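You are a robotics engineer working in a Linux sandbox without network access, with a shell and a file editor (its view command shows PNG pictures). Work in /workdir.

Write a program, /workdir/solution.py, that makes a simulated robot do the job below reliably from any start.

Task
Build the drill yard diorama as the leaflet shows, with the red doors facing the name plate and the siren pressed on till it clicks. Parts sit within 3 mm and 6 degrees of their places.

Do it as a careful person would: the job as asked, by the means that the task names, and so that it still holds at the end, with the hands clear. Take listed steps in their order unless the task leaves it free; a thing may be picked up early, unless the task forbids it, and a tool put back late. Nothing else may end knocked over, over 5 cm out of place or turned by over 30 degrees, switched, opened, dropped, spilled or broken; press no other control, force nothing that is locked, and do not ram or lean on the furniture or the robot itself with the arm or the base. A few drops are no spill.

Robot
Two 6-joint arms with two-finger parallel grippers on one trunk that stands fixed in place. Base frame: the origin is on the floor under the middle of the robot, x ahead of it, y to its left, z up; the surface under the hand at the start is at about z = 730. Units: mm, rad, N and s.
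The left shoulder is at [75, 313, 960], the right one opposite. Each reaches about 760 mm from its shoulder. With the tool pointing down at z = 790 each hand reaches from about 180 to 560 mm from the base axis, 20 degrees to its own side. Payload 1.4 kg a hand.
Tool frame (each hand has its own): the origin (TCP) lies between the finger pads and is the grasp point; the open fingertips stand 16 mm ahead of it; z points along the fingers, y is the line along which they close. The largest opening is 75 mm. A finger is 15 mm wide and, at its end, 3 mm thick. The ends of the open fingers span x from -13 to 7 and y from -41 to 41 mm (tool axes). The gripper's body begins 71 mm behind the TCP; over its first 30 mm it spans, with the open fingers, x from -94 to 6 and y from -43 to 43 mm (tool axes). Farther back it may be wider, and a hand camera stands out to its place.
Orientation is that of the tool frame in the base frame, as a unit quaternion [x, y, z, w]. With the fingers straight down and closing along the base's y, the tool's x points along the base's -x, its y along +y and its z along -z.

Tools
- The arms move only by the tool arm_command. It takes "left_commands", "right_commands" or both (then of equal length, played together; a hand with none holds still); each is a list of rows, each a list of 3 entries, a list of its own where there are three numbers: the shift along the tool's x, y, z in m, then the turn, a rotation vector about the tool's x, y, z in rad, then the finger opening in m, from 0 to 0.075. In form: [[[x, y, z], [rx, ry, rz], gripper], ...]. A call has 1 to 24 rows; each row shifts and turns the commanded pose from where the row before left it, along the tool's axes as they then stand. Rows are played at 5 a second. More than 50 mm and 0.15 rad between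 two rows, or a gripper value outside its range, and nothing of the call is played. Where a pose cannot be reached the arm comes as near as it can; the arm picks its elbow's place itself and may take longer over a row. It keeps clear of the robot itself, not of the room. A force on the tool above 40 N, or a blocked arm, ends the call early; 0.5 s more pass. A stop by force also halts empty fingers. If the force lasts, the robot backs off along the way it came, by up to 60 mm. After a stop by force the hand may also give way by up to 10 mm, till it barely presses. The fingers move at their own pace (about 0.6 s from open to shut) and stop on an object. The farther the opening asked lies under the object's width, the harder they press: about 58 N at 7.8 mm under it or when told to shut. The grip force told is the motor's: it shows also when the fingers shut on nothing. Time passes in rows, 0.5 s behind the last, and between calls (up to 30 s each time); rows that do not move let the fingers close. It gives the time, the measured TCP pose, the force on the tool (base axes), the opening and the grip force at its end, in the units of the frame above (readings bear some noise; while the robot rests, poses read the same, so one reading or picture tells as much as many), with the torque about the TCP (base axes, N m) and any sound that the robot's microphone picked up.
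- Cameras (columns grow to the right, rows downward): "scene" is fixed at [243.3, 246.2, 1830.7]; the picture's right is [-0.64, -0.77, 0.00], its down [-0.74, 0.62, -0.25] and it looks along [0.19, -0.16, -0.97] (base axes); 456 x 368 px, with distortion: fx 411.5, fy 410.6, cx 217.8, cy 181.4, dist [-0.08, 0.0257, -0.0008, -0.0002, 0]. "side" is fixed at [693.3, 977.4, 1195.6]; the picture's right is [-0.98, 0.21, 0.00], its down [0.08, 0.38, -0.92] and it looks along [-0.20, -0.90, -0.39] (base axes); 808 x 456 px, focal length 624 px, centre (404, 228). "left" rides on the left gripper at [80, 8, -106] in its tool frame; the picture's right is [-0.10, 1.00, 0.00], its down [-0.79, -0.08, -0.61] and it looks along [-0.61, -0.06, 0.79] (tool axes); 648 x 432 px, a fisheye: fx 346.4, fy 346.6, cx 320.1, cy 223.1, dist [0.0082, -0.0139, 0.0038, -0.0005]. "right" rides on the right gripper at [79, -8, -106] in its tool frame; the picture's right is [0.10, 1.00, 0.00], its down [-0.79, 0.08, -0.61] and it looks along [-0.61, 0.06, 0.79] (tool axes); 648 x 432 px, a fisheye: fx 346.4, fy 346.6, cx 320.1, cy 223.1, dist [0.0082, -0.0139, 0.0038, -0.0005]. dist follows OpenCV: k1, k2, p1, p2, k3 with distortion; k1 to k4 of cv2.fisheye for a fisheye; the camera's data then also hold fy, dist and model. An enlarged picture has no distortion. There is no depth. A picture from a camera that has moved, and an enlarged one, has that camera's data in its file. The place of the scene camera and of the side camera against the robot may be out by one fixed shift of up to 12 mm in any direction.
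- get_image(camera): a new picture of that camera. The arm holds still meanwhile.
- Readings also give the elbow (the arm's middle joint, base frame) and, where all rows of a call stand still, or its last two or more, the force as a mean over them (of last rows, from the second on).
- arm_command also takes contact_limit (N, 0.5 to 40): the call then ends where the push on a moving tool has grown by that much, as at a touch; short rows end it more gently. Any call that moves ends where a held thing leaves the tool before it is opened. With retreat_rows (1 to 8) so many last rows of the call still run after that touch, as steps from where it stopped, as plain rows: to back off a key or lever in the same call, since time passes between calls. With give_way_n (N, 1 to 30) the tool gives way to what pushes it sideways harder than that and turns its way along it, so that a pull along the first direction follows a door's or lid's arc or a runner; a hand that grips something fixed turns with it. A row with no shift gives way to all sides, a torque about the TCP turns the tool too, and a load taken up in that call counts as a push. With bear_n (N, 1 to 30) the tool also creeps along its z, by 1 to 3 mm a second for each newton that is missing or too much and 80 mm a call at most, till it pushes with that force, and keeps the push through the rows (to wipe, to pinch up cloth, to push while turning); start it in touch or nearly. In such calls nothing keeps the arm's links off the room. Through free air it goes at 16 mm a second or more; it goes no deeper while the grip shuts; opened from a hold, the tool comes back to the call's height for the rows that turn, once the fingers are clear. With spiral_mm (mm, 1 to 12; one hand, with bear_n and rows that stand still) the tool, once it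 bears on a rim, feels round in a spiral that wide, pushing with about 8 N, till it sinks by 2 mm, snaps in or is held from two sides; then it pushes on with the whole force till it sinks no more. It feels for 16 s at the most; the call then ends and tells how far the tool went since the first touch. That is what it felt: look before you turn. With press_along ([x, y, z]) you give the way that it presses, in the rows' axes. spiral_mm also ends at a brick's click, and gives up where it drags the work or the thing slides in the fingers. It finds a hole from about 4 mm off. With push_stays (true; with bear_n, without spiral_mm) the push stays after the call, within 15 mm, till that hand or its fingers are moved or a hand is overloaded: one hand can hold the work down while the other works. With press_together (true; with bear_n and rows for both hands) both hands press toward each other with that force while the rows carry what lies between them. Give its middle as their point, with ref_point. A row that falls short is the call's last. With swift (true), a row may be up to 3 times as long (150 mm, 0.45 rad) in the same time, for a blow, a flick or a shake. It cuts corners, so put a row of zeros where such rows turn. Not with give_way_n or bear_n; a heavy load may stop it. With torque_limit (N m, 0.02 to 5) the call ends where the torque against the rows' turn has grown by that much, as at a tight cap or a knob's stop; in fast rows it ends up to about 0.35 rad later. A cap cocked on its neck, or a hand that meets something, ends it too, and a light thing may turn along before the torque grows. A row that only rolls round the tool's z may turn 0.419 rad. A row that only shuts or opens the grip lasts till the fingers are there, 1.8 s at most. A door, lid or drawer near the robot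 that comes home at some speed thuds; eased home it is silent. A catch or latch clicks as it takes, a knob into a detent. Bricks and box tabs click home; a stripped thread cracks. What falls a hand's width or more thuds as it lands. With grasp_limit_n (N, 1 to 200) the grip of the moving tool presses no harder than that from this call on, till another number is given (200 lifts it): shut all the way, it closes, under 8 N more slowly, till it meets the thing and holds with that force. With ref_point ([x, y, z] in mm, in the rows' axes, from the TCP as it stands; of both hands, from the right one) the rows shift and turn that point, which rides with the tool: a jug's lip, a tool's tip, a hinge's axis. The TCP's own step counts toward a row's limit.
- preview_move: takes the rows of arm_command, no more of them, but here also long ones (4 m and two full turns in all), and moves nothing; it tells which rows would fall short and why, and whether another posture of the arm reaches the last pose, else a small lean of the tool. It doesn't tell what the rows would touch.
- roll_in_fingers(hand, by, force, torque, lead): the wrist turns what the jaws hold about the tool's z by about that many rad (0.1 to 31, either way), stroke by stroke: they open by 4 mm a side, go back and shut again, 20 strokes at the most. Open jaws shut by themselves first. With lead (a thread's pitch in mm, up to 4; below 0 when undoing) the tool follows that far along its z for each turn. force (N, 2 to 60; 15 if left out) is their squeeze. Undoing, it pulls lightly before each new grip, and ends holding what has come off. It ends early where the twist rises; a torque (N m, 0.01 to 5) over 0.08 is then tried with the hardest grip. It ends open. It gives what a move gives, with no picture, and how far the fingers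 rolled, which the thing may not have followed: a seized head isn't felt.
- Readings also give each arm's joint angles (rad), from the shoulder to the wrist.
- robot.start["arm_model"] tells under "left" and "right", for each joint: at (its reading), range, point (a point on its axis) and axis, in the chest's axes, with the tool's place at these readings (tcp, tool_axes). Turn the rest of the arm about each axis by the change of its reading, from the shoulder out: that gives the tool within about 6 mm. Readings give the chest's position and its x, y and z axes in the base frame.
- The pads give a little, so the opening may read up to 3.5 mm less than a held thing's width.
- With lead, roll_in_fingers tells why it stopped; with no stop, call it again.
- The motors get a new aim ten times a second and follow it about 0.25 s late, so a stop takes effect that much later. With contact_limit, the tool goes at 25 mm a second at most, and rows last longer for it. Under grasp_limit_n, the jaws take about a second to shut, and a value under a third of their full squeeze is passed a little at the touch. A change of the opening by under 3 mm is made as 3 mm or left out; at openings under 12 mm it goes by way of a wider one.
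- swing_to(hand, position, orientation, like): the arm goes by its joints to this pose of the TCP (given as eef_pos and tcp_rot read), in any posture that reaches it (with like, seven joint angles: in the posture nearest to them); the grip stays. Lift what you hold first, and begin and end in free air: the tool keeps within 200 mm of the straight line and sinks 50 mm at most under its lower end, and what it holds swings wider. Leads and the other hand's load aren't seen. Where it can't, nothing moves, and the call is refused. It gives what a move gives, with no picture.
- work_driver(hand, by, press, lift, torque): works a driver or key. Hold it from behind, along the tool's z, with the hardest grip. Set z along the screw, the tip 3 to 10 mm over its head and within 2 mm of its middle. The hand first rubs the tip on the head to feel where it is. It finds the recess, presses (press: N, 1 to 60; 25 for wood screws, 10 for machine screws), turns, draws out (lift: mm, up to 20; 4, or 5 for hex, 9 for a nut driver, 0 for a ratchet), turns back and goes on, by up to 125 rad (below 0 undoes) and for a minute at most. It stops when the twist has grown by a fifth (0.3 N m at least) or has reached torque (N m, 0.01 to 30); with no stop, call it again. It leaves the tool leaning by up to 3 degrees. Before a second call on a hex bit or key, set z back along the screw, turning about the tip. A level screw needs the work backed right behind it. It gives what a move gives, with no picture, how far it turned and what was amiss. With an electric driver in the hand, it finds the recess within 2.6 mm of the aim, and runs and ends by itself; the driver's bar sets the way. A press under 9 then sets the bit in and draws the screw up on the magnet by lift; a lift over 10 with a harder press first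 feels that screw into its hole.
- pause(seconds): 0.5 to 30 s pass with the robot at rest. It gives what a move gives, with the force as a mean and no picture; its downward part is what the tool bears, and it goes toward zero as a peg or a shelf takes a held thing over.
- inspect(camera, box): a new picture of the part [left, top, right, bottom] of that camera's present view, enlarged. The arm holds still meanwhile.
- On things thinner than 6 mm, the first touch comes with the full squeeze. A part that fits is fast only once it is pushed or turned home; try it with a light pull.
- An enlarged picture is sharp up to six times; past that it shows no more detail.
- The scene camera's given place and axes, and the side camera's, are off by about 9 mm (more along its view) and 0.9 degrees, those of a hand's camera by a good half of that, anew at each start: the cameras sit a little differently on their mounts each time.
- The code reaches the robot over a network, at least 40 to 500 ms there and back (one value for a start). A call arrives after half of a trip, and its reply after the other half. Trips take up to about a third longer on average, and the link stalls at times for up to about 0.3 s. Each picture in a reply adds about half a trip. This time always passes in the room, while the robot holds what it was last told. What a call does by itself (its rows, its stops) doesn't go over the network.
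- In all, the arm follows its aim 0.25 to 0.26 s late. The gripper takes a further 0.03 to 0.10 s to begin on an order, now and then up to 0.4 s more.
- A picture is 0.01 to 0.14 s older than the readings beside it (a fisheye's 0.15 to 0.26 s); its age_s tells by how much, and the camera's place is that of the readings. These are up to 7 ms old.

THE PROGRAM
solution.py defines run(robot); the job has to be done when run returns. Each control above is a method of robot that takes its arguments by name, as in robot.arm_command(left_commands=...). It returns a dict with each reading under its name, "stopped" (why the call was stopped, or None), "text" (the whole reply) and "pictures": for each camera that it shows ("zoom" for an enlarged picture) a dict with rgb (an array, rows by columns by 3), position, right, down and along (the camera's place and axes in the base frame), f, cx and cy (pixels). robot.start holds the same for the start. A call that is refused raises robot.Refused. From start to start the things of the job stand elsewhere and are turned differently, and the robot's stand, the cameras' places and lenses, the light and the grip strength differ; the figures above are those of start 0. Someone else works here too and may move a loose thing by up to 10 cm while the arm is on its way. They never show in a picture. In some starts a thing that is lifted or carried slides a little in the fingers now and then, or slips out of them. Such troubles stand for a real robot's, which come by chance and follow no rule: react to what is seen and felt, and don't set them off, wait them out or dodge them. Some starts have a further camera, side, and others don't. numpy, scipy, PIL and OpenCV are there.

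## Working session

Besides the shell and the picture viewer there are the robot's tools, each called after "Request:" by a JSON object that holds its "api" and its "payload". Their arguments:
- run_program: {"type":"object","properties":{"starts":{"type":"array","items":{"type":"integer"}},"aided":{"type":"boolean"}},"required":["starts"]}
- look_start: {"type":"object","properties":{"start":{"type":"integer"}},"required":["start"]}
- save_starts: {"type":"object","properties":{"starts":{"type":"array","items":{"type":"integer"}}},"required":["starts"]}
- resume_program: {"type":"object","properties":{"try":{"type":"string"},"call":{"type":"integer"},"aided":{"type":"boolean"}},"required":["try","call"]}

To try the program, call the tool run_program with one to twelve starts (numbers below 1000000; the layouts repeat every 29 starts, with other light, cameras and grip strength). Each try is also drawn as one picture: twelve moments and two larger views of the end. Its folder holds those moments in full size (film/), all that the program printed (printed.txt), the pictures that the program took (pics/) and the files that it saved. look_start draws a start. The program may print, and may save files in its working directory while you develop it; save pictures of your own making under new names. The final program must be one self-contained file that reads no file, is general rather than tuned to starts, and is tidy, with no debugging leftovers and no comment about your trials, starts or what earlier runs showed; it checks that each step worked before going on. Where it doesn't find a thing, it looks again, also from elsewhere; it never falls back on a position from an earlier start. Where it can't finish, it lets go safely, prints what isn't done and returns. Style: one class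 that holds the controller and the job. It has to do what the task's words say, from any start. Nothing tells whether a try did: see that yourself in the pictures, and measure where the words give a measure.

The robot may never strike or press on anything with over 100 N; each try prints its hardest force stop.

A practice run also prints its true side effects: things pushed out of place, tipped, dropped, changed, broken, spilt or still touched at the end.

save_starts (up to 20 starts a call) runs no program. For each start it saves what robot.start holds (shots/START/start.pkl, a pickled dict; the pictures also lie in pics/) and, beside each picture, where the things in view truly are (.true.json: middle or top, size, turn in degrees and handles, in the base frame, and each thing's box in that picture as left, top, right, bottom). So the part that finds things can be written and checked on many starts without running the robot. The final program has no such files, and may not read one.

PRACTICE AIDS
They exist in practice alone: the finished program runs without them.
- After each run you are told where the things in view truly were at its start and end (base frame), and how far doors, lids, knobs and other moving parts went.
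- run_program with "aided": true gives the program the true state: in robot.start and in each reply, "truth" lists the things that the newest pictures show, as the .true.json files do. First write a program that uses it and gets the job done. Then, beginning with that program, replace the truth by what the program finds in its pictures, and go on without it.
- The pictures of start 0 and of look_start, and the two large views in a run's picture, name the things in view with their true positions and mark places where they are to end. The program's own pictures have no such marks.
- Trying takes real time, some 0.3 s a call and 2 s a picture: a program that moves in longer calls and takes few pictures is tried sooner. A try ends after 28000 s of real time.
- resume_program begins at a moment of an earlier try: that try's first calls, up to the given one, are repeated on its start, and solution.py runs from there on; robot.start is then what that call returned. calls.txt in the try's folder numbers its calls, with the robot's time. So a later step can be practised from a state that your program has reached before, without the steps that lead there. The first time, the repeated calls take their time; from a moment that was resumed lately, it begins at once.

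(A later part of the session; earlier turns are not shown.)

```bash
cd /workdir; cat src/h_plan.py src/i_hands.py src/j_job.py src/z_run.py
```

```text
    # ------------------------------------------------------------ planning

    def costs_at(self, arm, part, places, grasps, least=1.2):
        """What each grasp costs at each place, in each of the part's like turns; infinite where it cannot be made."""
        tools = places[:, None, None] @ part.sort.turns[:, None] @ grasps
        size, tools = tools.shape[:3], tools.reshape(-1, 4, 4)
        costs = np.where(tools[:, 2, 2] < 0.1, 1.5 * (1 + tools[:, 2, 2]), np.inf)
        gaze = tools[:, 2, :3] @ GAZE  # a level view tells little of where a small part is
        costs += part.sort.round * 5 * np.maximum(0.55 + gaze * abs(gaze), 0) + 10 * np.maximum(gaze, 0)
        still = np.eye(4)
        stages = ((still, still), (still, shift(0, 0, -45)), (shift(0, 0, 24), still))
        for lift, back in stages:
            left = np.isfinite(costs)
            costs[left] += 0.4 * strain(joints_for(arm.side, lift @ tools[left] @ back) - self.offsets(arm))
        hand, obstacles = hand_balls(part.sort.width, opening_for(part.sort)), self.obstacles(part)
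        for lift, back in stages:
            left = np.isfinite(costs)
            gaps = self.gaps(arm, joints_for(arm.side, lift @ tools[left] @ back), hand, obstacles)
            costs[left] += np.where(gaps > least, 2.5 * np.maximum(1 - gaps / 10, 0) ** 2, np.inf)
        return costs.reshape(size)

    def put_costs(self, arm, part, places, holds, least=1.2):
        """The same for places of which the first is the seat.

        A nearly straight arm cannot be steered finely enough for that, and pressing the siren on needs a stiff one.
        """
        costs = self.costs_at(arm, part, places, holds, least)
        tools = places[0] @ part.sort.turns[:, None] @ holds
        postures = joints_for(arm.side, tools)
        costs[0] += 15 * np.fmax(0.95 - postures[..., 2], 0) ** 2
        if part.sort is SIREN:
            slopes = jacobian(arm.side, postures, tools[..., :3, 3])[..., :3, :]
            softness = norm((slopes * slopes[..., 2:, :] / STIFFNESS).sum(-1))
            costs[0] += 3 * np.fmax(softness - 3, 0) ** 2
        return costs

    def free_spots(self, part):
        """Points on the board, well apart, with room for a part."""
        sort, board = part.sort, self.where(self.board)
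        spots = at(board, [(x, y, BOARD_HEIGHT) for x in range(-330, 331, 15) for y in range(-120, 121, 15)])
        room = gap_to(self.obstacles(part, self.board, self.table), spots[:, None] + Z * 15, most=200)
        edge = (BOARD.form.high[:2] - abs(at(inv(board), spots)[:, :2])).min(1)
        holder = norm(spots[:, :2] - at(board, (*np.mean(HOLDER_SITES, 0), 0))[:2]) - 50
        reach = norm(sort.form.high[:2])
        merit = np.minimum(np.minimum(room, holder) - reach, 45) - 0.03 * norm(spots[:, :2] - (330, 0))
        merit[(np.minimum(room, holder) < reach + 8) | (edge < 0.7 * reach + 4)] = -np.inf
        chosen = []
        while len(chosen) < 10 and np.isfinite(merit.max()):
            chosen.append(spots[merit.argmax()])
            merit[norm(spots - chosen[-1]) < 65] = -np.inf
        return chosen

    def rests_for(self, part, rests):
        """Poses on the board for a part that lies in one of the given ways."""
        sort = part.sort
        return [shift(spot) @ spin(Z, yaw * DEG) @ shift(-at(rest, sort.middle) * (1, 1, 0)) @ rest
                for spot in self.free_spots(part) for rest in rests
                for yaw in range(0, 360 // len(sort.turns) if rest[2, 2] > 0.99 else 360, 60 if sort.round else 30)]

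    def stations(self, part):
        """Poses in which a part can be set down to be taken anew; a post stands safely only in a socket."""
        sort, upright = part.sort, self.where(part)[2, 2] > 0.9 and not part.parent.side
        rests = [T for T in sort.rests if T[2, 2] > 0.9 and sort is not POST or abs(T[2, 2]) < 0.1 and not upright]
        return [self.seat(step) for step in self.steps if sort is step.sort is POST and not step.part] + self.rests_for(part, rests)

    def shunning(self, poses, shunned):
        """A cost for poses that are like those which have been tried."""
        likeness = (4 * (poses * T)[..., :3, :3].sum((-1, -2)) - 12 - norm((poses - T)[..., :3, 3]) / 100 for T in shunned)
        return 1.5 * sum(map(np.exp, likeness), np.zeros(poses.shape[:-2]))

    def route(self, part, step, staged):
        """The places for a part, its seat first, and what remains to be paid from each place and from each hold."""
        places = np.array([self.seat(step)] + (self.stations(part) if staged else []))
        grasps = grasps_of(part.sort)
        costs = np.array([self.put_costs(arm, part, places, grasps.holds).min(1) for arm in self.arms])
        remaining = np.r_[0, np.full(len(places) - 1, np.inf)]
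        toll = REGRASP + 2 * (places[:, 2, 2] < 0.5) + 2 * self.shunning(places[:, None] @ part.sort.turns, part.stops).max(1)
        for _ in range(4):
            onward = (costs + remaining[:, None]).min(1) + grasps.costs
            totals = costs + onward[:, None]
            least = totals.min((0, 2))
            choice = (totals <= least[:, None] + 2).sum((0, 2))  # a grasp without neighbours may be missed by a hair
            remaining[1:] = (least + toll + 3 / choice)[1:]
        return Bag(places=places, remaining=remaining, onward=onward)

    def plan_pick(self, part, step, shunned):
        """The arm, the tool's pose in the part's frame for taking it, and the hold that this gives, if there are any."""
        grasps = grasps_of(part.sort)
        here = np.array([self.costs_at(arm, part, self.where(part)[None], grasps.takes)[0] for arm in self.arms])
        here += self.shunning(self.where(part) @ part.sort.turns[:, None] @ grasps.takes, shunned)
        for staged in (False, True):
            costs = here + grasps.extra + self.route(part, step, staged).onward[:, None, grasps.settled]
            if costs.min() < REGRASP + 2 or not np.isfinite(here.min()):
                break
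        if not np.isfinite(costs.min()):
            return None
        side, way, grasp = np.unravel_index(costs.argmin(), costs.shape)
        way = part.sort.turns[way]
        return self.arms[side], way @ grasps.takes[grasp], way @ grasps.holds[grasps.settled[grasp]]

    def plan_shove(self, part, step):
        """The arm, the tool's poses and the push that bring a part to where a hand can take it."""
        sort, T, others = part.sort, self.where(part), self.obstacles(part)
        pushes = pushes_of(sort, T)
        room = gap_to(others, at(np.array([T] + [push.place for push in pushes]), sort.skin) + 3 * Z)
        pushes = [push for push, gap in zip(pushes, room[1:]) if gap > min(room[0], 1) - 1]
        places, grasps = np.array([push.place for push in pushes]), grasps_of(sort)
        some = np.random.permutation(len(grasps.takes))[:1500 // len(sort.turns)]
        choice = sum(np.exp(-self.costs_at(arm, part, places, grasps.takes[some]) - onward[some]).sum((1, 2))
                     for arm, onward in zip(self.arms, grasps.extra + self.route(part, step, True).onward[:, grasps.settled]))
        costs = norm(places[:, :2, 3] - (330, 0)) / 40 - np.log(choice + 1e-12)
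        costs += sort.round * np.array([push.length for push in pushes]) / 15  # it may roll on
        hand, plans = hand_balls(0, 0), []
        for push, cost in sorted(zip(pushes, costs), key=lambda pair: pair[1]):
            if plans and cost > min(plan[0] for plan in plans):
                break
            for arm, rise in itertools.product(self.arms, (0, 0.6 * (at(T, sort.corners)[:, 2].max() - push.contact[2]))):
                start = shift(push.contact + Z * rise - 11 * push.way) @ POINTERS
                tools = np.array([shift(0, 0, 45) @ start, start, shift((11 + push.length) * push.way) @ start])
                postures = joints_for(arm.side, tools)
                efforts = 0.4 * strain(postures - self.offsets(arm)).sum(0) + 3 * (1 + start[:, 2, 2])
                for stage, place in zip(postures, (T, T, shift(15 * push.way) @ push.place)):
                    left = np.isfinite(efforts)
                    gaps = self.gaps(arm, stage[left], hand, others + [(sort, place)])
                    efforts[left] += np.where(gaps > 2, 2.5 * np.maximum(1 - gaps / 8, 0) ** 2, np.inf)
                if np.isfinite(efforts.min()):
                    plans.append((cost + efforts.min() + rise / 20, arm, tools[:, efforts.argmin()], push))
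        if not plans:
            raise RuntimeError(f"no hand gets at the {sort.name}")
        return min(plans, key=lambda plan: plan[0])[1:]

    def plan_put(self, arm, shunned):
        """Where the load goes, held as it is, if anywhere: the node that bears it, the pose in its frame and the fit."""
        part, step = arm.load, arm.step
        askew = abs(part.T[1, 2]) > 0.17  # held by its edges, it would give way when pushed home
        for staged in (False, True):
            route = self.route(part, step, True) if staged else Bag(places=self.seat(step)[None], remaining=np.zeros(1))
            costs = self.put_costs(arm, part, route.places, inv(part.T)[None], 0)[..., 0] + route.remaining[:, None]
            costs += self.shunning(route.places[:, None] @ part.sort.turns @ inv(part.T), shunned)
            costs[0] += 4 * len(shunned) + 2 * REGRASP * askew
            if costs.min() < REGRASP + 2:
                break
        if not np.isfinite(costs.min()):
            return None
        place, way = np.unravel_index(costs.argmin(), costs.shape)
        flat = place and (part.sort is not POST or route.places[place][2, 2] < 0.5)
        bearer, depth, play = (self.board, 0, 6) if flat else (self.bearer(step), step.depth, step.play)
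        return Bag(bearer=bearer, site=inv(self.where(bearer)) @ route.places[place] @ part.sort.turns[way],
                   depth=depth, play=play, hold=arm.hold)

    def bearer(self, step):
        return step.below.part if step.below else self.base

    def seat(self, step):
        return self.where(self.bearer(step)) @ step.site

    # ------------------------------------------------------------ handling

    def backed(self, part, tool):
        """The tool's pose, in a part's frame, drawn back till the fingertips are clear of the part."""
        return tool @ shift(0, 0, -min(34 - at(inv(tool), part.sort.corners)[:, 2].min(), 65))

    def pick(self, part, step):
        sort = part.sort
        shunned = list(self.tried)
        if len(shunned) > 2 and self.where(part)[2, 2] < 0.9:  # it lies awkwardly, and may lie better elsewhere
            self.tried = []
            return self.shove(part, step)
        for _ in range(3):
            plan, planned = self.plan_pick(part, step, shunned), self.where(part)
            if not plan:
                return self.shove(part, step)
            arm, take, hold = plan
            self.tried = shunned + [planned @ take]
            self.travel(arm, joints_for(arm.side, planned @ self.backed(part, take)), opening_for(sort))
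            self.check(arm, part)
            if part.sort is not sort:
                raise RuntimeError(f"that is no {sort.name}")
            if self.seated(part, step):
                return
            if close(planned, self.where(part), 8, 8) and np.isfinite(
                    self.costs_at(arm, part, self.where(part)[None], take[None], 0.5)[0, 0, 0]):
                break
        else:
            raise RuntimeError(f"the {sort.name} is hard to get at")
        self.line(arm, self.where(part) @ self.backed(part, take), shift(0, 0, 1) @ self.where(part) @ take)
        self.loosen(part, 1, 1.5)
        there = self.look(arm.camera, part)[1][0]
        if not (there or shunned and part.known and not part.absent):  # in the hand's shadow it may show only faintly
            raise RuntimeError(f"the {sort.name} is not between the fingers")
        for left in (3, 2, 1, 0):
            turns, miss = self.nudge(arm, self.where(arm) @ shift(PINCH), self.where(part) @ take @ shift(PINCH),
                                     (1.2, 1 + take[2, 3] / 30, 2, 2))
            if miss > 12 or miss > 5 and not left:
                raise RuntimeError(f"the fingers do not get round the {sort.name}")
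            if miss < 1.6 or not (left and turns.any()):
                break
            self.follow(arm, self.posture(arm) + turns, pace=8)
        self.grip(arm, 0, grasp_limit_n=CARRYING_GRIP)
        askew = not np.allclose(take, hold)
        if not -4.5 < arm.width - sort.width < 7 + 6 * askew:
            raise RuntimeError(f"the fingers have not met the {sort.name}")
        pinned = sort is SIREN and sits(sort, self.where(part), self.seat(step))
        arm.load, arm.step, arm.hold = part, step, pinched(inv(self.where(arm)) @ self.where(part) @ take) @ inv(hold)
        self.move_node(part, self.where(arm) @ arm.hold, spread(0.01, 0.001), arm)
        if pinned:  # lifting it could take the deck along
            self.press(arm)
            return self.release(arm, self.bearer(step))
        self.line(arm, shift(0, 0, 24) @ self.where(arm))
        part.clicked, part.presses, arm.bias, arm.misses, self.tried = False, 0, np.zeros(3), 0, []
        self.see_load(arm, None, spread(5, 7) if askew else spread(1, 2))
        arm.hold = part.T

    def shove(self, part, step):
        """Push a part that no hand can take, with the tip of the shut fingers."""
        part.shoved += 1
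        if part.shoved > 5:
            raise RuntimeError(f"no hand can take the {part.sort.name} to its place")
        if part.sort is POST and self.where(part)[2, 2] > 0.97:  # in its socket it must not be pushed, so find it anew
            self.lose(part)
            raise RuntimeError(f"no hand gets at the {part.sort.name}")
        arm, tools, push = self.plan_shove(part, step)
        planned = self.where(part)
        self.travel(arm, joints_for(arm.side, tools[0]), 0)
        self.check(arm, part)
        if close(planned, self.where(part), 8, 8):
            moved = shift((self.where(part) - planned)[:3, 3])
            above, start, end = moved @ tools
            self.line(arm, above, start)
            self.line(arm, end, pace=6)
            self.move_node(part, moved @ push.place, spread((6, 6, 2), (3, 3, 9)), self.board)
            back = shift(-10 * push.way) @ end
            self.line(arm, back, shift(0, 0, 30) @ back)
            self.grip(arm, 75 * (self.gaps(arm, self.posture(arm)[None], hand_balls(0, 75), self.obstacles())[0] > 8))
            self.check(arm, part)

    def fit_load(self, view, arm, hold, doubt):
        """Fit the load from one way of lying in the fingers, out of which it may have slid down or swung."""
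        sort, tool = arm.load.sort, self.where(arm)
        T, pivot, aside = tool @ hold, at(tool, PINCH), unit(np.cross(tool[:3, 1], Z))
        axes, ray = np.c_[aside, tool[:3, 1], np.cross(aside, tool[:3, 1])], unit(at(T, sort.middle) - view.T[:3, 3])
        swing = np.clip(6.7 * (1 - (ray @ T[:3, 2]) ** 2), 0.4, 2) if sort.round else 5
        prior = doubt + spread((0.6, 0.35, 3), (1, swing, 1), axes)
        pull = np.linalg.inv(prior[:3, :3])
        prior[:3, :3] += sort.round * 36 * np.outer(ray, ray)
        found = self.rate(view, sort, T, self.scenery(arm.camera, arm.load), pivot, prior, shade=1.1)
        if sort.round:  # its size in the picture tells its distance only roughly
            farther, roughly = ray @ pull @ (at(found.T @ inv(T), pivot) - pivot) / (ray @ pull @ ray), 2.8 if sort is SIREN else 1
            found.T = shift(-ray * np.clip(farther, -roughly, roughly)) @ found.T
        found.T = inv(tool) @ alike(sort, found.T, T)
        return found

    def see_load(self, arm, bearer=None, doubt=0):
        """Find how the load lies in the fingers now, and where its bearer is."""
        part, beside = arm.load, [self.base, bearer or self.base]
        view, there = self.look(arm.camera, *beside)
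        if part.sort.round:
            view = self.look(arm.camera, *beside, points=self.around(part, 16))[0]
        found = self.fit_load(view, arm, arm.hold, doubt)
        if found.score < 0.7 * part.score or not close(found.T, arm.hold, 3, 8):
            down = -Z @ self.where(arm)[:3, :3] * (1, 0, 1)
            slips = [shift(down * drop) @ about(PINCH, np.r_[0, 0, 0, Y * swing * DEG]) @ arm.hold for drop, swing in SLIPS]
            best = max((self.fit_load(view, arm, way, 0) for way in (found.T, *slips)), key=lambda guess: guess.merit)
            end_on = part.sort.round * max(abs(GAZE @ arm.hold[:3, 2]) - 0.85, 0)
            found = best if best.merit > (1.4 + 4 * end_on) * found.merit else found
            if found.score < 0.04:
                raise RuntimeError(f"the {part.sort.name} is not to be seen in the fingers")
            arm.hold = pinched(found.T @ inv(arm.hold)) @ arm.hold
        part.T, part.score = shift(arm.bias) @ found.T, found.score
        if bearer and bearer is not self.board and not (bearer.known and any(there)):
            self.base.known = there[0]
            raise RuntimeError(f"the place for the {part.sort.name} is not to be seen")

    def put(self, arm):
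        """Set the load into its seat or, if it is not held rightly for that, down on the board."""
        part, below, shunned, target = arm.load, arm.step.below, list(self.tried), None
        for _ in range(7 if part.sort is POST else 5):
            if not target or not close(target.hold, arm.hold, 4, 6):
                target = len(shunned) < 3 and (not below or below.part) and self.plan_put(arm, shunned)
                if not target:
                    return self.set_down(arm)
                self.tried = shunned + [self.over(target, 0) @ inv(part.T)]
                self.travel(arm, joints_for(arm.side, self.over(target, target.depth + 16) @ inv(part.T)))
                self.see_load(arm, target.bearer)
            elif self.aim(arm, target) and self.lower(arm, target):
                return self.release(arm, target.bearer)
        raise RuntimeError(f"the {part.sort.name} does not go into its place")

    def over(self, target, height):
        return shift(0, 0, height) @ self.where(target.bearer) @ target.site

    def aim(self, arm, target):
        """Bring the load to hover where the lifting joint alone will lower it into the mouth of its seat.

        Returns whether it still lies in the fingers as the target was planned for.
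        """
        part = arm.load

        def hover():
            mouth = self.over(target, target.depth)
            way = self.sinking(arm, mouth[:3, 3])[1]
            return shift(-HOVER * way) @ alike(part.sort, mouth, self.where(part)), way

        self.line(arm, hover()[0] @ inv(part.T))
        for left in range(6, -1, -1):
            self.see_load(arm, target.bearer)
            if not close(target.hold, arm.hold, 4, 6):
                return False
            goal, way = hover()
            turns, miss = self.nudge(arm, self.where(part), goal, (target.play / 3, 2, 1.4, 1.1), way)
            if miss < 2.2 - 0.08 * left or not (left and turns.any()):
                return True
            self.follow(arm, self.posture(arm) + turns, pace=8)

    def lower(self, arm, target):
        """Let the load down and push it home. Returns whether it is home."""
        part = arm.load
        drop = self.where(part)[2, 3] - self.over(target, target.depth)[2, 3] + 4
        self.follow(arm, self.posture(arm) + drop * self.sinking(arm, self.where(part)[:3, 3])[0], pace=4, free=False)
        for left, most in ((2, 2), (1, 3.2), (0, 2 + target.depth / 3 if target.depth else 12)):
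            self.see_load(arm, target.bearer)
            T, seat = self.where(part), self.over(target, 0)
            if part.sort.round and target.depth:  # its distance from the camera is not known exactly
                ray = unit(T[:3, 3] - self.where(arm.camera)[:3, 3])
                level = ray[:2] @ ray[:2] + 1e-6
                T = shift(ray * np.clip(ray[:2] @ (seat - T)[:2, 3] / level, -4 * level, 4 * level)) @ T
            aside, above, askew = misfit(part.sort, T, seat)
            aside -= 2 * (part.sort is POST and above < target.depth / 2)  # it can only be so low inside its socket
            if part.sort is SIREN and target.depth:
                if aside < target.play + 0.8 and -2 < above < target.depth - 2.8:
                    return self.press(arm)
            elif aside < target.play + 0.6 and above < most and askew < (5 if target.depth else 12):
                part.T = inv(self.where(arm)) @ T
                return True
            if aside > target.play + 0.3 or not left:
                if left < 2:
                    self.second_guess(arm, target)
                return False
            goal = alike(part.sort, self.over(target, -2.5), self.where(part))
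            turns, _ = self.nudge(arm, self.where(part), goal, (0.8, 0.8, 1.2, 1.5))
            self.follow(arm, self.posture(arm) + turns, pace=4, free=False)

    def second_guess(self, arm, target):
        """A load that was well aimed and has come down on the rim is not quite where it seems to be.

        The height of a round one tells its distance from the camera. If that was not it, try each side in turn.
        """
        down = -self.where(arm)[2, :3]
        high = self.where(arm.load)[2, 3] - self.over(target, target.depth + 0.5)[2, 3]
        if arm.load.sort.round and abs(high) < 5:
            arm.bias += GAZE * np.clip(0.7 * high / max(GAZE @ down, 0.3), -3, 3)
        last, now = SEARCH[np.array([max(arm.misses - 1, 0), arm.misses]) % len(SEARCH)]
        arm.bias += (now - last) @ [unit(np.cross(Y, down)), Y]
        arm.misses += 1

    def press(self, arm):
        """Push the load straight down, harder and harder, till it clicks. Returns whether it has stayed on its pin."""
        part = arm.load
        part.presses += 1
        self.grip(arm, 0, grasp_limit_n=PRESSING_GRIP)
        rest, start = arm.joints + arm.sag, self.where(part)[:3, 3]
        yielding = -jacobian(arm.side, self.posture(arm), start)[2] / STIFFNESS
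        for force in range(5, 48, 3):
            if not self.attempt(self.send, arm, [rest + force * yielding] * 2) or part.clicked or arm.force[2] > 36:
                break
            moved = self.where(part)[:3, 3] - start
            if norm(moved[:2]) > 3 + force / 8 or moved[2] < -6 - force / 6:
                self.send(arm, [rest] * 2)
                return False
        return True

    def release(self, arm, bearer):
        part = arm.load
        self.ease(arm)
        T, tool = self.where(part), inv(part.T)
        self.grip(arm, opening_for(part.sort))
        self.move_node(part, T, spread(1.5, 2), bearer)
        arm.load, self.tried = None, []
        part.stops.append(T)
        self.line(arm, self.where(part) @ self.backed(part, tool))
        self.check(arm, part)

    def withdraw(self, arm):
        """After a setback: write off a load that has gone, and get the hand into free air."""
        if arm.load and arm.width < 3:
            self.lose(arm.load)
        if not arm.load and arm.opening < 30:
            self.grip(arm, min(75, max(arm.width + 20, 35)))
        if np.abs(arm.joints - PARKED[arm.name]).max() > 0.1 and self.where(arm)[2, 3] < TABLE_Z + 280:
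            back = joints_for(arm.side, shift(0, 0, 4) @ self.where(arm) @ shift(0, 0, -40))
            if not arm.load and np.isfinite(strain(back - self.offsets(arm))):
                self.follow(arm, back, 14)
            else:
                self.rise(arm, 25)

    def set_down(self, arm):
        """Give a load up: lay it on a free spot of the board, in one of its rests or else leaning as it is held."""
        part, held = arm.load, pose(self.where(arm.load)[:3, :3])
        leaning = [shift(0, 0, -at(held, part.sort.corners)[:, 2].min()) @ held]
        for height, rests in itertools.product((0, 6, 14), (part.sort.rests[part.sort is POST:], leaning)):
            places = shift(0, 0, height) @ np.array(self.rests_for(part, rests))
            tools = places[:, None] @ part.sort.turns @ inv(part.T)
            costs = self.costs_at(arm, part, places, inv(part.T)[None], 0)[..., 0] - 2 * places[:, None, 2, 2]
            if np.isfinite(costs.min()):
                self.tried.append(tools.reshape(-1, 4, 4)[(costs + self.shunning(tools, self.tried)).argmin()])
                self.travel(arm, joints_for(arm.side, shift(0, 0, 24) @ self.tried[-1]))
                self.line(arm, self.tried[-1])
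                return self.release(arm, self.board)
        raise RuntimeError(f"there is no place for the {part.sort.name}")

    # ------------------------------------------------------------ the steps

    def candidates(self, step):
        """The parts not yet built in that may be the one for a step, likeliest first."""
        plain = {id(HOUSE): SHELL, id(GROUND): STOREY, id(WINDOW): STOREY}.get(id(step.sort), step.sort)
        parts = [part for part in self.parts if (part.sort is step.sort or part.sort is plain) and not self.built(part)]
        seat = self.seat(step)[:3, 3]
        return sorted(parts, key=lambda part: (
            not part.known, part.sort is not step.sort,
            -part.faces[:, 1].sum() * (step.sort is GROUND), norm(self.where(part)[:3, 3] - seat)))

    def seated(self, part, step):
        """Tick a step off if the part sits in its place."""
        if sits(part.sort, self.where(part), self.seat(step)) and (part.sort is not SIREN or part.clicked or part.presses > 2):
            self.move_node(part, alike(part.sort, self.seat(step), self.where(part)),
                           spread((0.4, 0.4, 0.2), (0.2, 0.2, 0.8)), self.bearer(step))
            step.part = part
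        return step.part is part

    def advance(self, step):
        """Do the next thing that a step needs."""
        parts = self.candidates(step)
        if not parts:
            for part in self.parts:
                if part.plain is STOREY and not self.built(part):
                    part.sort, part.faces = STOREY, np.zeros((4, 3))
            raise RuntimeError(f"none of the storeys looks like a {step.sort.name}")
        part = parts[0]
        if not part.known:
            if part.sought > 1:
                raise RuntimeError(f"the {part.sort.name} is nowhere to be seen")
            self.seek(part)
        elif part.sort is not step.sort:
            self.walk_round(part)
        elif not self.seated(part, step):
            self.pick(part, step)

    def review(self):
        """Look the diorama over from the front, and strike out any step whose part has left its seat."""
        arm = self.arms[0]
        postures, costs = self.vantages(arm, at(self.where(self.base), (0, -40, 70)), (170, 230))
        facing = (tool_at(arm.side, postures) @ arm.camera.T)[:, :3, 2] @ self.where(self.base)[:3, 1]
        self.travel(arm, postures[(costs - 2 * facing).argmin()])
        self.look(arm.camera)
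        for step in self.steps[::-1]:
            part = step.part
            if part and not self.covered(part) and all(other.known for other in self.parts):
                self.loosen(part, 2, 3)
                view, there = self.look(arm.camera, part, points=self.around(part, 25))
                step.part = None
                if not there[0] and self.gone(view, arm.camera, part):
                    self.lose(part)
                else:
                    self.seated(part, step)
        self.suspect, self.reviewed = False, all(step.part for step in self.steps)

    def proceed(self):
        arm = next((arm for arm in self.arms if arm.load), None)
        lost = next((part for part in self.parts if not part.known and not part.sought), None)
        step = next((step for step in self.steps if not step.part), None)
        if not self.base.known:
            self.seek_base()
        elif not self.surveyed:
            self.survey()
        elif arm:
            self.put(arm)
        elif lost:
            self.seek(lost)
        elif step and not self.suspect:
            self.advance(step)
        else:
            self.review()

    def attempt(self, action, *arguments):
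        """Do something; if it goes wrong, say so and return False."""
        try:
            action(*arguments)
        except Exception as trouble:
            print(f"Setback: {trouble}")
            return False
        return True

    def build(self):
        setbacks = []
        for _ in range(120):
            done = sum(bool(step.part) for step in self.steps)
            if self.reviewed or len(setbacks) > 24 or setbacks.count(done) > 9:
                break
            if not self.attempt(self.proceed):
                setbacks.append(done)
                for arm in self.arms:
                    self.attempt(self.withdraw, arm)
        for arm in self.arms:
            if arm.load:
                self.attempt(self.set_down, arm)
            self.attempt(self.park, arm)
        undone = [step.sort.name for step in self.steps if not step.part]
        print(f"Not in place: {', '.join(undone)}." if undone else "The diorama is built.")


def run(robot):
    Builder(robot).build()
```

```bash
cd /workdir; cat src/f_motion.py; ls runs | grep 035; grep -v "^ *see\|^ *fit" runs/035_start309/printed.txt | tail -20 | cut -c1-220
```

```text
    # ------------------------------------------------------------ moving

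    def read(self, arm, reply):
        raw, side = reply[f"{arm.name}_joint angles"], arm.side
        joints = np.array([-side * raw[0], raw[1], raw[3], raw[4], side * (raw[5] - np.pi / 2), side * raw[6]])
        tip = tool_at(side, joints)[:3, 3]
        arm.joints = joints + np.linalg.pinv(jacobian(side, joints, tip)[:3], 0.02) @ (reply[f"{arm.name}_eef_pos"] - tip)
        arm.width, arm.force = reply[f"{arm.name}_grip_width"], np.array(reply[f"{arm.name}_wrist_force"])

    def send(self, arm, commands, **options):
        """Play commanded postures, in as many rows and calls as they need."""
        postures = [arm.command]
        for goal in commands:
            step = twist_between(*tool_at(arm.side, np.array([postures[-1], goal])))
            postures += list(np.linspace(postures[-1], goal, int(max(norm(step[:3]) / 46, norm(step[3:]) / 0.14)) + 2)[1:])
        poses = tool_at(arm.side, np.array(postures))
        rows = [[(T[:3, 3] / 1000).tolist(), turn_of(T).tolist(), arm.opening / 1000] for T in inv(poses[:-1]) @ poses[1:]]
        for first in range(0, len(rows), 24):
            before = arm.joints
            reply = self.robot.arm_command(**{f"{arm.name}_commands": rows[first:first + 24]}, **options)
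            self.read(arm, reply)
            self.shake(arm, np.abs(arm.joints - before))
            arm.command = arm.joints if reply["stopped"] else postures[min(first + 24, len(rows))]
            if arm.load and any(sound in reply["text"] for sound in CLICKS):
                arm.load.clicked = True
            if "out of reach" in reply["text"]:  # the controller has moved the commanded pose, and does not tell where to
                arm.adrift = True
                if norm(tool_at(arm.side, arm.command)[:3, 3] - reply[f"{arm.name}_eef_pos"]) > 30:
                    arm.command = arm.joints + arm.sag
                    raise RuntimeError(f"the {arm.name} arm does not reach that far")
            if reply["stopped"]:
                if arm.load and "left the tool" in reply["stopped"]:
                    self.lose(arm.load)
                raise RuntimeError(f"the {arm.name} arm was stopped: {reply['stopped']}")

    def shake(self, arm, travel):
        """The farther a joint has moved, the less of what was known about its play still holds."""
        keep = np.exp(-travel / (travel + 0.01) * 0.5 - travel / 0.3)
        play = np.arange(arm.slot.start + 6, arm.slot.stop)
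        arm.errors[6:] *= keep
        self.doubt[play] *= keep[:, None]
        self.doubt[:, play] *= keep
        self.doubt[play, play] += (1 - keep**2) * JOINT_PLAY**2

    def follow(self, arm, path, pace=36, free=True):
        """Go along true postures, at so many mm a row, each joint led by as much as its friction holds it back."""
        path = np.vstack([self.posture(arm), path])
        poses = tool_at(arm.side, path)
        steps = np.array([twist_between(A, B) for A, B in zip(poses, poses[1:])])
        way = np.r_[0, np.cumsum(np.maximum(norm(steps[:, :3]), 280 * norm(steps[:, 3:])) + 1e-6)]
        count = int(way[-1] / pace + 2.2)
        marks = np.cumsum(np.minimum(np.minimum(np.arange(count) + 1.0, count - np.arange(count) - 0.3), 2.2))
        goals = np.array([np.interp(marks / marks[-1] * way[-1], way, angles) for angles in path.T]).T
        goals += arm.joints - path[0]
        senses = np.sign(np.diff(goals, axis=0, prepend=[arm.joints]).round(5))
        commands = goals + arm.sag + senses * arm.drag * friction(arm.side, goals)
        self.send(arm, [*commands, commands[-1]])
        if not free:
            return
        missed, arrived = goals[-1] - arm.joints, close(tool_at(arm.side, goals[-1]), tool_at(arm.side, arm.joints), 35, 7)
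        if arm.adrift or not arrived and norm(arm.force) < 4:
            arm.command, arm.adrift, missed = arm.command - missed, False, 0
        if not arrived:
            self.ease(arm)
            raise RuntimeError(f"the {arm.name} arm is held back")
        most = np.interp(arm.joints[2], (0.5, 1), (0.05, 0.02))  # the straighter the arm, the more its joints may miss
        arm.sag = np.clip(arm.sag + 0.45 * np.clip(missed, -most, most) * abs(senses[-1]), -2 * most, 2 * most)
        arm.drag = np.clip(arm.drag + 0.12 * np.clip(missed, -0.02, 0.02) * senses[-1] / FRICTION, 0.5, 1.7)

    def line(self, arm, *goals, pace=14):
        """Take the tool straight to a pose, or from pose to pose."""
        poses = [self.where(arm)]
        for T in goals:
            count = int(norm(T[:3, 3] - poses[-1][:3, 3]) / 8) + 2
            poses += [blend(poses[-1], T, share) for share in np.linspace(0, 1, count)[1:]]
        path = joints_for(arm.side, np.array(poses[1:]))
        if np.isnan(path).any():
            raise RuntimeError(f"the {arm.name} arm does not reach that far")
        self.follow(arm, np.clip(path - self.offsets(arm), LOW, HIGH) + self.offsets(arm), pace)

    def rise(self, arm, mm):
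        self.follow(arm, self.raised(arm, self.posture(arm), self.where(arm)[2, 3] + mm), 14)

    def offsets(self, arm):
        return self.posture(arm) - arm.joints

    def sinking(self, arm, point):
        """How the lifting joint turns, and how a point then moves, for each mm that it lowers the point."""
        way = jacobian(arm.side, self.posture(arm), point)[:3] @ LIFT
        return LIFT / -way[2], way / -way[2]

    def nudge(self, arm, now, goal, slack, way=-Z):
        """The joint steps that best bring a pose that rides with the tool to its goal, and the present miss.

        A joint that starts to move stops inexactly, so those that are not needed stay stuck.
        slack is the miss that does not matter, in mm and degrees: across the way, along it, in tilt and about z.
        """
        shear = np.eye(6)
        shear[:2, 2] = way[:2]
        weights = shear / np.array([slack[0], slack[0], slack[1], slack[2] * DEG, slack[2] * DEG, slack[3] * DEG])[:, None]
        miss, slopes = weights @ twist_between(now, goal), weights @ jacobian(arm.side, self.posture(arm), now[:3, 3])
        options = []
        for used in itertools.product((0, 1), repeat=6):
            columns = slopes * used
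            step = np.linalg.solve(columns.T @ columns + 30 * np.eye(6), columns.T @ miss)
            step = np.clip(arm.joints + step, np.minimum(LOW, arm.joints), np.maximum(HIGH, arm.joints)) - arm.joints
            options.append((((miss - slopes @ step) ** 2).sum() + 0.6 * ((columns * JERK) ** 2).sum(), step))
        return min(options, key=lambda option: option[0])[1], norm(miss)

    def grip(self, arm, opening, **options):
        arm.opening = opening
        self.send(arm, [arm.command] * 2, **options)

    def ease(self, arm):
        """Stop pushing on whatever the tool touches."""
        self.send(arm, [arm.joints + arm.sag] * 2)

    def gaps(self, arm, postures, hand, obstacles):
        """For each posture, the gap between the arm and the obstacles, the trunk or the parked other arm."""
        other = next(other for other in self.arms if other is not arm)
        hand = hand + np.outer(norm(hand[:, :3] - PINCH), (0, 0, 0, TILT_DOUBT))
        robot = [(GUARD, np.eye(4)), (PARKED_HAND, tool_at(other.side, np.array(PARKED[other.name])))]
        return np.concatenate([np.minimum(gap_to(obstacles, *arm_balls(arm.side, batch, hand)),
                                          gap_to(robot, *arm_balls(arm.side, batch - self.offsets(arm), hand)))
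                               for batch in np.array_split(postures, len(postures) // 1000 + 1)])

    def raised(self, arm, joints, z):
        """A posture like the given one with the tool at least so high, drawn in or leant as far as that takes."""
        T = tool_at(arm.side, joints)
        if z <= T[2, 3]:
            return joints
        out, across = spin(Z, joints[0])[:3, :2].T
        changes = list(itertools.product((0, 20, 45, 80, 130, -40), (0, 12, 25, 40)))
        poses = np.array([about(T[:3, 3], np.r_[Z * (z - T[2, 3]) - out * back, -across * lean * DEG]) @ T
                          for back, lean in changes])
        postures = joints_for(arm.side, poses)
        costs = 0.2 * strain(postures - self.offsets(arm)) + np.abs(changes) @ (1 / 50, 1 / 15)
        return postures[costs.argmin()] if np.isfinite(costs.min()) else joints

    def ways(self, arm, start, goal, floor):
        """Ways between two postures that pass over things: level ones from the lowest on, then sloping ones."""
        heights = tool_at(arm.side, np.array([start, goal]))[:, 2, 3]
        if heights.min() > floor:
            yield [start, goal]
        level = [np.full(2, min(heights.max() + rise, heights.min() + 260)) for rise in (0, 25, 50, 85, 130, 190)]
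        for first, last in np.maximum(level + [heights + rises for rises in itertools.product((0, 30, 70), repeat=2)], floor):
            yield [start, self.raised(arm, start, first), self.raised(arm, goal, last), goal]

    def bypasses(self, arm, start, goal):
        """Ways that stay low till they are beside the goal."""
        for z in tool_at(arm.side, start)[2, 3] + np.array([0, 25, 55]):
            first, last = self.raised(arm, start, z), self.raised(arm, goal, z)
            for back, yaw in itertools.product((75, 115), range(0, 360, 45)):
                poses = tool_at(arm.side, np.vstack([np.linspace(first, last, 5), last]))
                poses[-1, :3, 3] += back * at(spin(Z, yaw * DEG), X)
                poses[:-1, :3, 3] = np.linspace(poses[0, :3, 3], (*poses[-1, :2, 3], z), 5)
                stops = joints_for(arm.side, poses)
                if np.isfinite(strain(stops - self.offsets(arm))).all():
                    yield [start, *stops, last, goal]

    def detours(self, arm, start, goal):
        """Ways through postures picked at random."""
        heights = tool_at(arm.side, np.array([start, goal]))[:, 2, 3]
        for _ in range(70):
            first, last = (self.raised(arm, end, np.random.uniform(z + 15, heights.max() + 120))
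                           for end, z in zip((start, goal), heights))
            between = np.random.normal((first + last) / 2 - 0.15 * LIFT, 0.25)
            yield [start, first, np.clip(between, LOW + (0.1, 0.1, 0.4, 0.1, 0.1, 0.1), HIGH - 0.1), last, goal]

    def travel(self, arm, goal, opening=None, parking=False):
        """Go to a posture by a way that keeps the arm and its load clear of everything.

        A load is kept low so that it cannot fall far, but no way leads down among the parts while one of them is lost.
        """
        if np.isnan(goal).any():
            raise RuntimeError(f"the {arm.name} arm does not reach that far")
        for other in self.arms:
            if other is not arm and not parking:
                self.park(other)
        opening = arm.opening if opening is None or arm.load else opening
        hand = hand_balls(*((arm.width,) * 2 if arm.load else sorted((arm.width, opening))))
        start, obstacles, lost = self.posture(arm), self.obstacles(arm.load), not all(part.known for part in self.parts)
        plans = [self.ways(arm, start, goal, TABLE_Z + 120 * lost), self.detours(arm, start, goal)]
        if arm.load:
            hand = np.r_[hand, np.pad(at(arm.load.T, arm.load.sort.skin), ((0, 0), (0, 1)))]
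        if arm.load and not lost:
            plans = [sorted(itertools.chain(*plans, self.bypasses(arm, start, goal)), key=lambda stops: exposure(arm.side, stops))]
        ends, ways = tool_at(arm.side, np.array([start, goal]))[:, :2, 3], []
        for plan in plans:
            for stops in plan:
                path = np.vstack([np.linspace(a, b, int(np.abs(b - a).max() / 0.025) + 2) for a, b in zip(stops, stops[1:])])
                gaps = self.gaps(arm, path, hand, obstacles)
                away = norm(tool_at(arm.side, path)[:, None, :2, 3] - ends)
                wanted = np.minimum((gaps[[0, -1]] - 2 + 0.2 * away).min(1), 25 if arm.load else 18)
                ways.append(((gaps - wanted).min(), (gaps - np.minimum(wanted, 5)).min(), path))
                if ways[-1][0] >= 0:
                    break
            lack, spare, path = max(ways, key=lambda way: min(way[0], 0) + 3 * min(way[1], 0))
            if lack > -6 and spare > -2:
                break
        if spare <= -2:
            raise RuntimeError(f"the {arm.name} arm has no free way")
        arm.opening = opening
        self.follow(arm, path)

    def park(self, arm):
        goal = np.array(PARKED[arm.name])
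        if np.abs(arm.joints - goal).max() > 0.1:
            self.travel(arm, goal + self.offsets(arm), parking=True)

035_start292
035_start295
035_start299
035_start302
035_start306
035_start309
035_start312
035_start315
Setback: the pump house is nowhere to be seen
Setback: the pump house is nowhere to be seen
Setback: the pump house is nowhere to be seen
Setback: the pump house is nowhere to be seen
Setback: the pump house is nowhere to be seen
Setback: the pump house is nowhere to be seen
Setback: the pump house is nowhere to be seen
Setback: the pump house is nowhere to be seen
Setback: the pump house is nowhere to be seen
Not in place: pump house, roof, ground storey, window storey, window storey, roof deck, si
done 1 real 348 cpu 36 sim 223
```

```bash
cd /workdir; grep -n "" runs/035_start309/trace.txt | cut -c1-170 | sed -n 1,400p | grep -v " see " | tail -50; ls runs/035_start309 | head -30
```

```text
53: 52    78      miss [1.4 0.6 0.4] [ 0.  -0.5 -0. ] 1.7 step [ 0  0  0 -5 -2  0]
54: 52    78   lower right 
57: 55    80      load 0.25 [-0.2  0.3 14.2] axis [   0    0 -100] anchor [-0.3  0.2 14.1]
58: 55    80      misfit [-0.2 -0.2  5.7] 0.9d
59: 55    80      miss [ 0.2  0.2 -8.2] [ 0.5 -0.8 -0. ] 10.3 step [  0  18   0 -16   0  -4]
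62: 58    82      load 0.24 [-0.3  0.3 14.1] axis [   0    0 -100] anchor [-0.3  0.2 14.1]
63: 58    82      misfit [-0.  -0.  -0.1] 1.0d
64: 58    82   release right base
65: 60    85    grip 50 -> 50.2
67: 62    87    reconsider right water butt
68: 63    87    misfit [ 0.6  0.4 -0.3] 0.6d
69: 63    87  SEATED water butt
70: 63    87  pick pump house pump house
71: 63    87   plan_pick pump house pump house 
72: 63    87     -> right at [ 491.5 -346.2  729.8] pinch [-36.   0.  36.] tilt 22 
75: 67    97     miss [-2.6  2.5 -1.8] [ 0.4  0.5 -0.1] 3.1 step [ 0  5  0  7 12  0]
76: 68    98     miss [-0.1  1.3  1.2] [ 0.1 -0.1 -0.1] 1.2 step [ 0  0  0  0  7 -3]
77: 69   101   grip 0 -> 51.8
79: 71   102     load 0.46 [36.4 -0.  10.1] axis [-26   0 -97] anchor [36.2  0.1 10.2]
80: 71   102  put right
81: 71   102   plan_put right 
82: 71   102     -> base [432.7  26.4 747.3] tilt 15
83: 72   106   TEST DROP pump house row 6 of 19 at [ 499.4 -270.1 1010.2]
84: 73   111   lose pump house
85: 73   111   !! RuntimeError('test: the held thing left the tool in row 6')
86: 73   111  withdraw left
87: 73   111  withdraw right
88: 74   112   grip 35 -> 35.0
89: 75   113  seek pump house
91: 77   116   overview
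101:105   162  seek pump house
103:108   170   overview
113:135   211  withdraw left
114:136   214  withdraw right
115:136   214  withdraw left
116:137   215  withdraw right
117:137   215  withdraw left
118:138   217  withdraw right
119:138   217  withdraw left
120:139   219  withdraw right
121:139   219  withdraw left
122:139   219  withdraw right
123:139   219  withdraw left
124:139   219  withdraw right
125:139   219  withdraw left
126:139   219  withdraw right
127:139   219  withdraw left
128:139   219  withdraw right
129:139   219  withdraw left
130:139   219  withdraw right
calls.txt
film
film.png
log.pk
pics
printed.txt
solution.py
state_025.pk
state_063.pk
state_105.pk
state_135.pk
state_136.pk
state_137.pk
state_138.pk
state_139.pk
trace.txt
trace.txt.pk
```

```bash
cd /workdir; cat dev/t49.py; cat dev/st.py; sed -n '/^def exposure/,/^def /p' src/d_arm.py; grep -n "WORKPLACE" src/*.py
```

```text
exec(open('/workdir/dev/st.py').read())
import replay,os
run,n,upto=sys.argv[1],int(sys.argv[2]),int(sys.argv[3])
r=replay.Replay('/workdir/runs/'+run); r.i=n; r.Cap=EOFError
type(r).n=property(lambda s:s.i)
os.chdir('/tmp'); B,say=traced(r,'/tmp/trace.txt'); b=B.__new__(B); b.robot=r; restore(b,'/workdir/runs/%s/state_%03d.pk'%(run,n))
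while r.i<upto:
    ok=b.attempt(b.proceed)
    if not ok:
        for a in b.arms: b.attempt(b.withdraw,a)
exec(open('/workdir/dev/lib.py').read())
exec('import zlib'+open('/workdir/dev/show.py').read().split("if __name__")[0].split('import zlib')[1])
exec(open('/workdir/dev/trace.py').read())
def state(run,n):
    b=Builder.__new__(Builder); restore(b,'/workdir/runs/%s/state_%03d.pk'%(run,n)); return b
def exposure(side, stops):
    """How long and how high over the table a way through some postures carries a load."""
    heights = tool_at(side, np.array(stops))[:, 2, 3] - TABLE_Z
    return np.abs(np.diff(stops, axis=0)).max(1) @ (heights[1:] + heights[:-1])


def hand_balls(inner, outer):
src/e_belief.py:13:WORKPLACE = (470, 270)  # half the length and width of the area around the board in which parts are sought
src/g_look.py:296:        area = at(self.where(self.board), level_grid(Z * 30, WORKPLACE, 30).reshape(-1, 3))
src/g_look.py:308:        self.search(view, self.scene, self.where(self.board)[:3, 3], abs(self.where(self.board)[:2, :2]) @ WORKPLACE)
```

```bash
cd /workdir; cat src/d_arm.py
```

```text
# ---------------------------------------------------------------- arms (mm, rad)

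SIDES = {"left": 1, "right": -1}
AXES = np.array([Z, Y, Y, Y, X, Z])
UPPER_ARM, FOREARM, WRIST, HAND = 264, (245, 60), 74, np.array([-44, 0, -166.3])
LINKS = [np.eye(4), shift(20, 0, 0), shift(0, 0, UPPER_ARM) @ spin(Y, -np.pi / 2),
         shift(FOREARM[0], 0, FOREARM[1]) @ spin(Y, -np.pi / 2), shift(0, 0, -WRIST), np.eye(4)]
LOW = np.array([-1.6, -1.3, 0.44, -1.536, -1.536, -2.059])
HIGH = np.array([1.6, 2.05, 2.9, 1.536, 1.536, 2.059])
STIFFNESS = np.array([80, 80, 80, 10, 10, 10]) * 1000.0  # N mm per rad
FRICTION = np.array([5, 23, 13, 10, 13, 13]) / 1000  # how far a joint trails its command
JERK = np.array([2.5, 3.5, 4.5, 2.5, 2.5, 2.5]) / 1000  # how exactly it stops
LIFT = np.eye(6)[1]  # the joint that lowers the tool


def shoulder(side):
    return np.array([60, 300 * side, 960.0])


def links(side, joints):
    """The frames of the six links and of the tool, for one posture or a stack of postures."""
    frames = [shift(shoulder(side))]
    for k, (link, axis) in enumerate(zip(LINKS, AXES)):
        frames.append(frames[-1] @ link @ spin(axis, joints[..., k]))
    return frames[1:] + [frames[-1] @ shift(HAND) @ DOWN]


def tool_at(side, joints):
    return links(side, joints)[-1]


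def jacobian(side, joints, pivot):
    frames = np.stack(links(side, joints)[:6], -3)
    axes = np.einsum("...kij,kj->...ki", frames[..., :3, :3], AXES)
    shifts = np.cross(axes, pivot[..., None, :] - frames[..., :3, 3])
    return np.swapaxes(np.concatenate([shifts, axes], -1), -1, -2)


def joints_for(side, T):
    """The posture for a pose of the tool, or for a stack of them; not a number where it is too far."""
    level = T @ DOWN
    wrist = at(level, -HAND) - shoulder(side)
    yaw = np.arctan2(wrist[..., 1], wrist[..., 0])
    M = spin(Z, -yaw) @ level
    pitch = np.arctan2(M[..., 0, 2], M[..., 2, 2])
    out = norm(wrist[..., :2]) - LINKS[1][0, 3] + WRIST * np.sin(pitch)
    up = wrist[..., 2] + WRIST * np.cos(pitch)
    fore = np.hypot(*FOREARM)
    cosine = (out**2 + up**2 - UPPER_ARM**2 - fore**2) / (2 * UPPER_ARM * fore)
    bent = np.arccos(np.where(abs(cosine) <= 1, cosine, np.nan))
    lean = np.arctan2(out, up) - np.arctan2(fore * np.sin(bent), UPPER_ARM + fore * cosine)
    elbow = bent + np.arctan2(FOREARM[1], FOREARM[0])
    return np.stack([yaw, lean, elbow, pitch - lean - elbow + np.pi, -np.arcsin(np.clip(M[..., 1, 2], -1, 1)),
                     np.arctan2(M[..., 1, 0], M[..., 1, 1])], -1)


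def friction(side, joints):
    """The joints' friction; that of the lifting joint grows with the arm's reach."""
    reach = norm(links(side, joints)[4][..., :2, 3] - shoulder(side)[:2])
    return FRICTION * (1 + LIFT * (reach[..., None] / 400 - 1))


def strain(joints):
    """A cost that grows near the joints' ends and is infinite past them. A nearly straight arm steers badly."""
    room = np.nan_to_num(np.minimum(joints - LOW, HIGH - joints), nan=-1)
    costs = (np.maximum(1 - room / 0.3, 0) ** 2).sum(-1) + 40 * np.fmax(0.85 - joints[..., 2], 0) ** 2
    return np.where((room.min(-1) > 0.035) & (joints[..., 2] > 0.55), costs, np.inf)


def exposure(side, stops):
    """How long and how high over the table a way through some postures carries a load."""
    heights = tool_at(side, np.array(stops))[:, 2, 3] - TABLE_Z
    return np.abs(np.diff(stops, axis=0)).max(1) @ (heights[1:] + heights[:-1])


def hand_balls(inner, outer):
    """Balls (x, y, z, radius) in the tool's frame that cover the hand while its opening changes."""
    levels = np.array(FINGER)[::-1]
    balls = [(x, y, -72, 14) for x in (-5, -44, -83) for y in (-32, 0, 32)]
    balls += [(-44, 0, z, 33) for z in (-100, -133, -166)] + [(-80, 0, -98, 16), (88, 0, -117, 23)]
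    balls += [(x, 0, -117, 11) for x in (0, 20, 40, 60)]
    for z in (16, 10, 2, -9, -20, -30, -40, -50, -60):
        back, near, far = (np.interp(z, levels[:, 0], column) for column in levels.T[1:])
        balls += [(x, side * y, z, 0) for x in np.linspace(FINGER_FRONT, back, 2 + int(-back / 22))
                  for y in (inner / 2 + near, outer / 2 + far) for side in (-1, 1)]
    return np.array(balls)


def arm_balls(side, joints, hand):
    """The middles of the balls that cover a whole arm, and their radii."""
    frames = links(side, joints)
    fore = [(x, 0, FOREARM[1], 38) for x in (65, 125, 185, 245)]
    parts = ((frames[2], np.array(fore)), (frames[3], np.array([(0, 0, -40, 38), (55, 0, -WRIST, 38)])), (frames[6], hand))
    return (np.concatenate([at(T, balls[:, :3]) for T, balls in parts], -2),
            np.concatenate([balls[:, 3] for _, balls in parts]))


def gap_to(things, points, radii=0.0, most=40):
    """For each set of balls, the least gap to the blocks of the things (kind, pose), up to a most."""
    gap = np.full(len(points), float(most))
    if not len(points):
        return gap
    pad = np.max(radii) + most
    low, high = points.min(1) - pad, points.max(1) + pad
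    for sort, T in things:
        for block in sort.blocks:
            middle, half = at(T, block.mean(0)), (block[1] - block[0]) / 2
            extent = abs(T[:3, :3]) @ half
            near = ((low < middle + extent) & (high > middle - extent)).all(1)
            beyond = abs((points[near] - middle) @ T[:3, :3]) - half
            a, b, c = np.moveaxis(beyond, -1, 0)
            outside = np.sqrt(np.maximum(a, 0) ** 2 + np.maximum(b, 0) ** 2 + np.maximum(c, 0) ** 2)
            distance = outside + np.minimum(np.maximum(np.maximum(a, b), c), 0)
            gap[near] = np.minimum(gap[near], (distance - radii).min(1))
    return gap


def pinched(motion):
    """Of a part's motion in the tool's frame, what shut fingers allow: two shifts and a swing."""
    return about(PINCH, np.r_[at(motion, PINCH) - PINCH, turn_of(motion)] * (1, 0, 1, 0, 1, 0))


def opening_for(sort):
    return 75 if sort.width > 50 else sort.width + 20


def grasps_of(sort):
    """The tool's poses in a part's frame for holding it, and for taking it.

    A part that is out of reach otherwise is taken askew, which gives about the hold `settled`.
    """
    if sort.grasps is None:
        spots = list(itertools.product(sort.sides, sort.spots, np.arange(-180, 180, 7.5)))
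        places = np.array([spin(Z, side * DEG) @ about(sort.middle, np.r_[0, 0, 0, X * sum(roll) * DEG]) @ shift(x, 0, z)
                           for side, (x, z, *roll), _ in spots])
        leans = spin(Y, np.array([lean for *_, lean in spots]) * DEG) @ DOWN @ shift(-PINCH)
        x, z = np.array([spot[:2] for _, spot, _ in spots]).T
        lowest = z.min()

        def clear(tools, opening):
            balls = hand_balls(opening, opening)
            return gap_to([(sort, np.eye(4))], at(tools, balls[:, :3]), balls[:, 3]) > 3

        held = clear(places @ leans, sort.width + 12)
        places, leans, x, z = places[held], leans[held], x[held], z[held]
        takes, settled, extra = [], [], []
        for yaw, roll in itertools.product(*(np.unique(np.linspace(-most, most, 5)) for most in sort.slants)):
            tools = places @ spin(Z, yaw * DEG) @ spin(X, roll * DEG) @ leans
            bites = abs(x) + sort.width / 2 * np.tan(abs(yaw) * DEG) < sort.form.high[0] - 3.5  # neither finger is at a corner
            enters = clear(tools, 75) & clear(tools @ shift(0, 0, -12), 75) & clear(tools @ shift(0, 0, -24), 75)
            fits = np.flatnonzero(enters & bites & (z > lowest) if yaw or roll else np.ones(len(z)))
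            takes, settled = takes + [tools[fits]], settled + [fits]
            extra += [3.5 * bool(yaw) + 7 * bool(roll) + (yaw**2 + roll**2) / 150] * len(fits)
        costs = 2.5 * (x / sort.form.high[0]) ** 2 + 1.5 * (z - lowest) / sort.form.high[2]
        costs += sort.round * 36 * np.maximum(abs((places @ leans)[:, 2, :3] @ GAZE) - 0.88, 0)  # seen end on, it hides its tilt
        sort.grasps = Bag(holds=places @ leans, costs=costs,
                          takes=np.vstack(takes), settled=np.concatenate(settled), extra=np.array(extra))
    return sort.grasps


def pushes_of(sort, T):
    """Ways for a fingertip to push a part: where it meets the part, its own way, and where the part then lies."""
    along, middle, gyration = T[:3, abs(T[2, :3]).argmin()], at(T, sort.middle), 0.7 * sort.radius
    pushes = []
    for yaw, share, length in itertools.product(range(0, 360, 30), (-0.7, 0, 0.7), (20, 40, 65)):
        way = at(spin(Z, yaw * DEG), unit(along * (1, 1, 0)))
        aside = np.cross(Z, way)
        behind = middle + aside * share * np.ptp(at(T, sort.corners) @ aside) / 2 - 100 * way
        distance = cast([(sort.form, T)], behind, way[None])[0][0]
        if np.isfinite(distance):
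            contact, motion = behind + distance * way, np.eye(4)
            for _ in range(8):
                lever = np.cross(Z, at(motion, contact) - at(motion, middle)) / gyration
                slide = np.linalg.solve(np.eye(3) + np.outer(lever, lever), way * length / 8)
                motion = about(at(motion, middle), np.r_[slide, Z * (lever @ slide) / gyration]) @ motion
            pushes.append(Bag(contact=contact, way=way, length=length, place=motion @ T))
    return pushes


# The tool's poses that have the tip of its shut fingers at the origin.
POINTERS = np.array([spin(Z, toward * DEG) @ spin(Y, lean * DEG) @ spin(Z, yaw * DEG) @ DOWN @ shift(0, 0, -15)
                     for lean in (0, 20, 35, 48, 60) for toward in range(0, 360, 30 if lean else 360) for yaw in range(0, 360, 30)])
```

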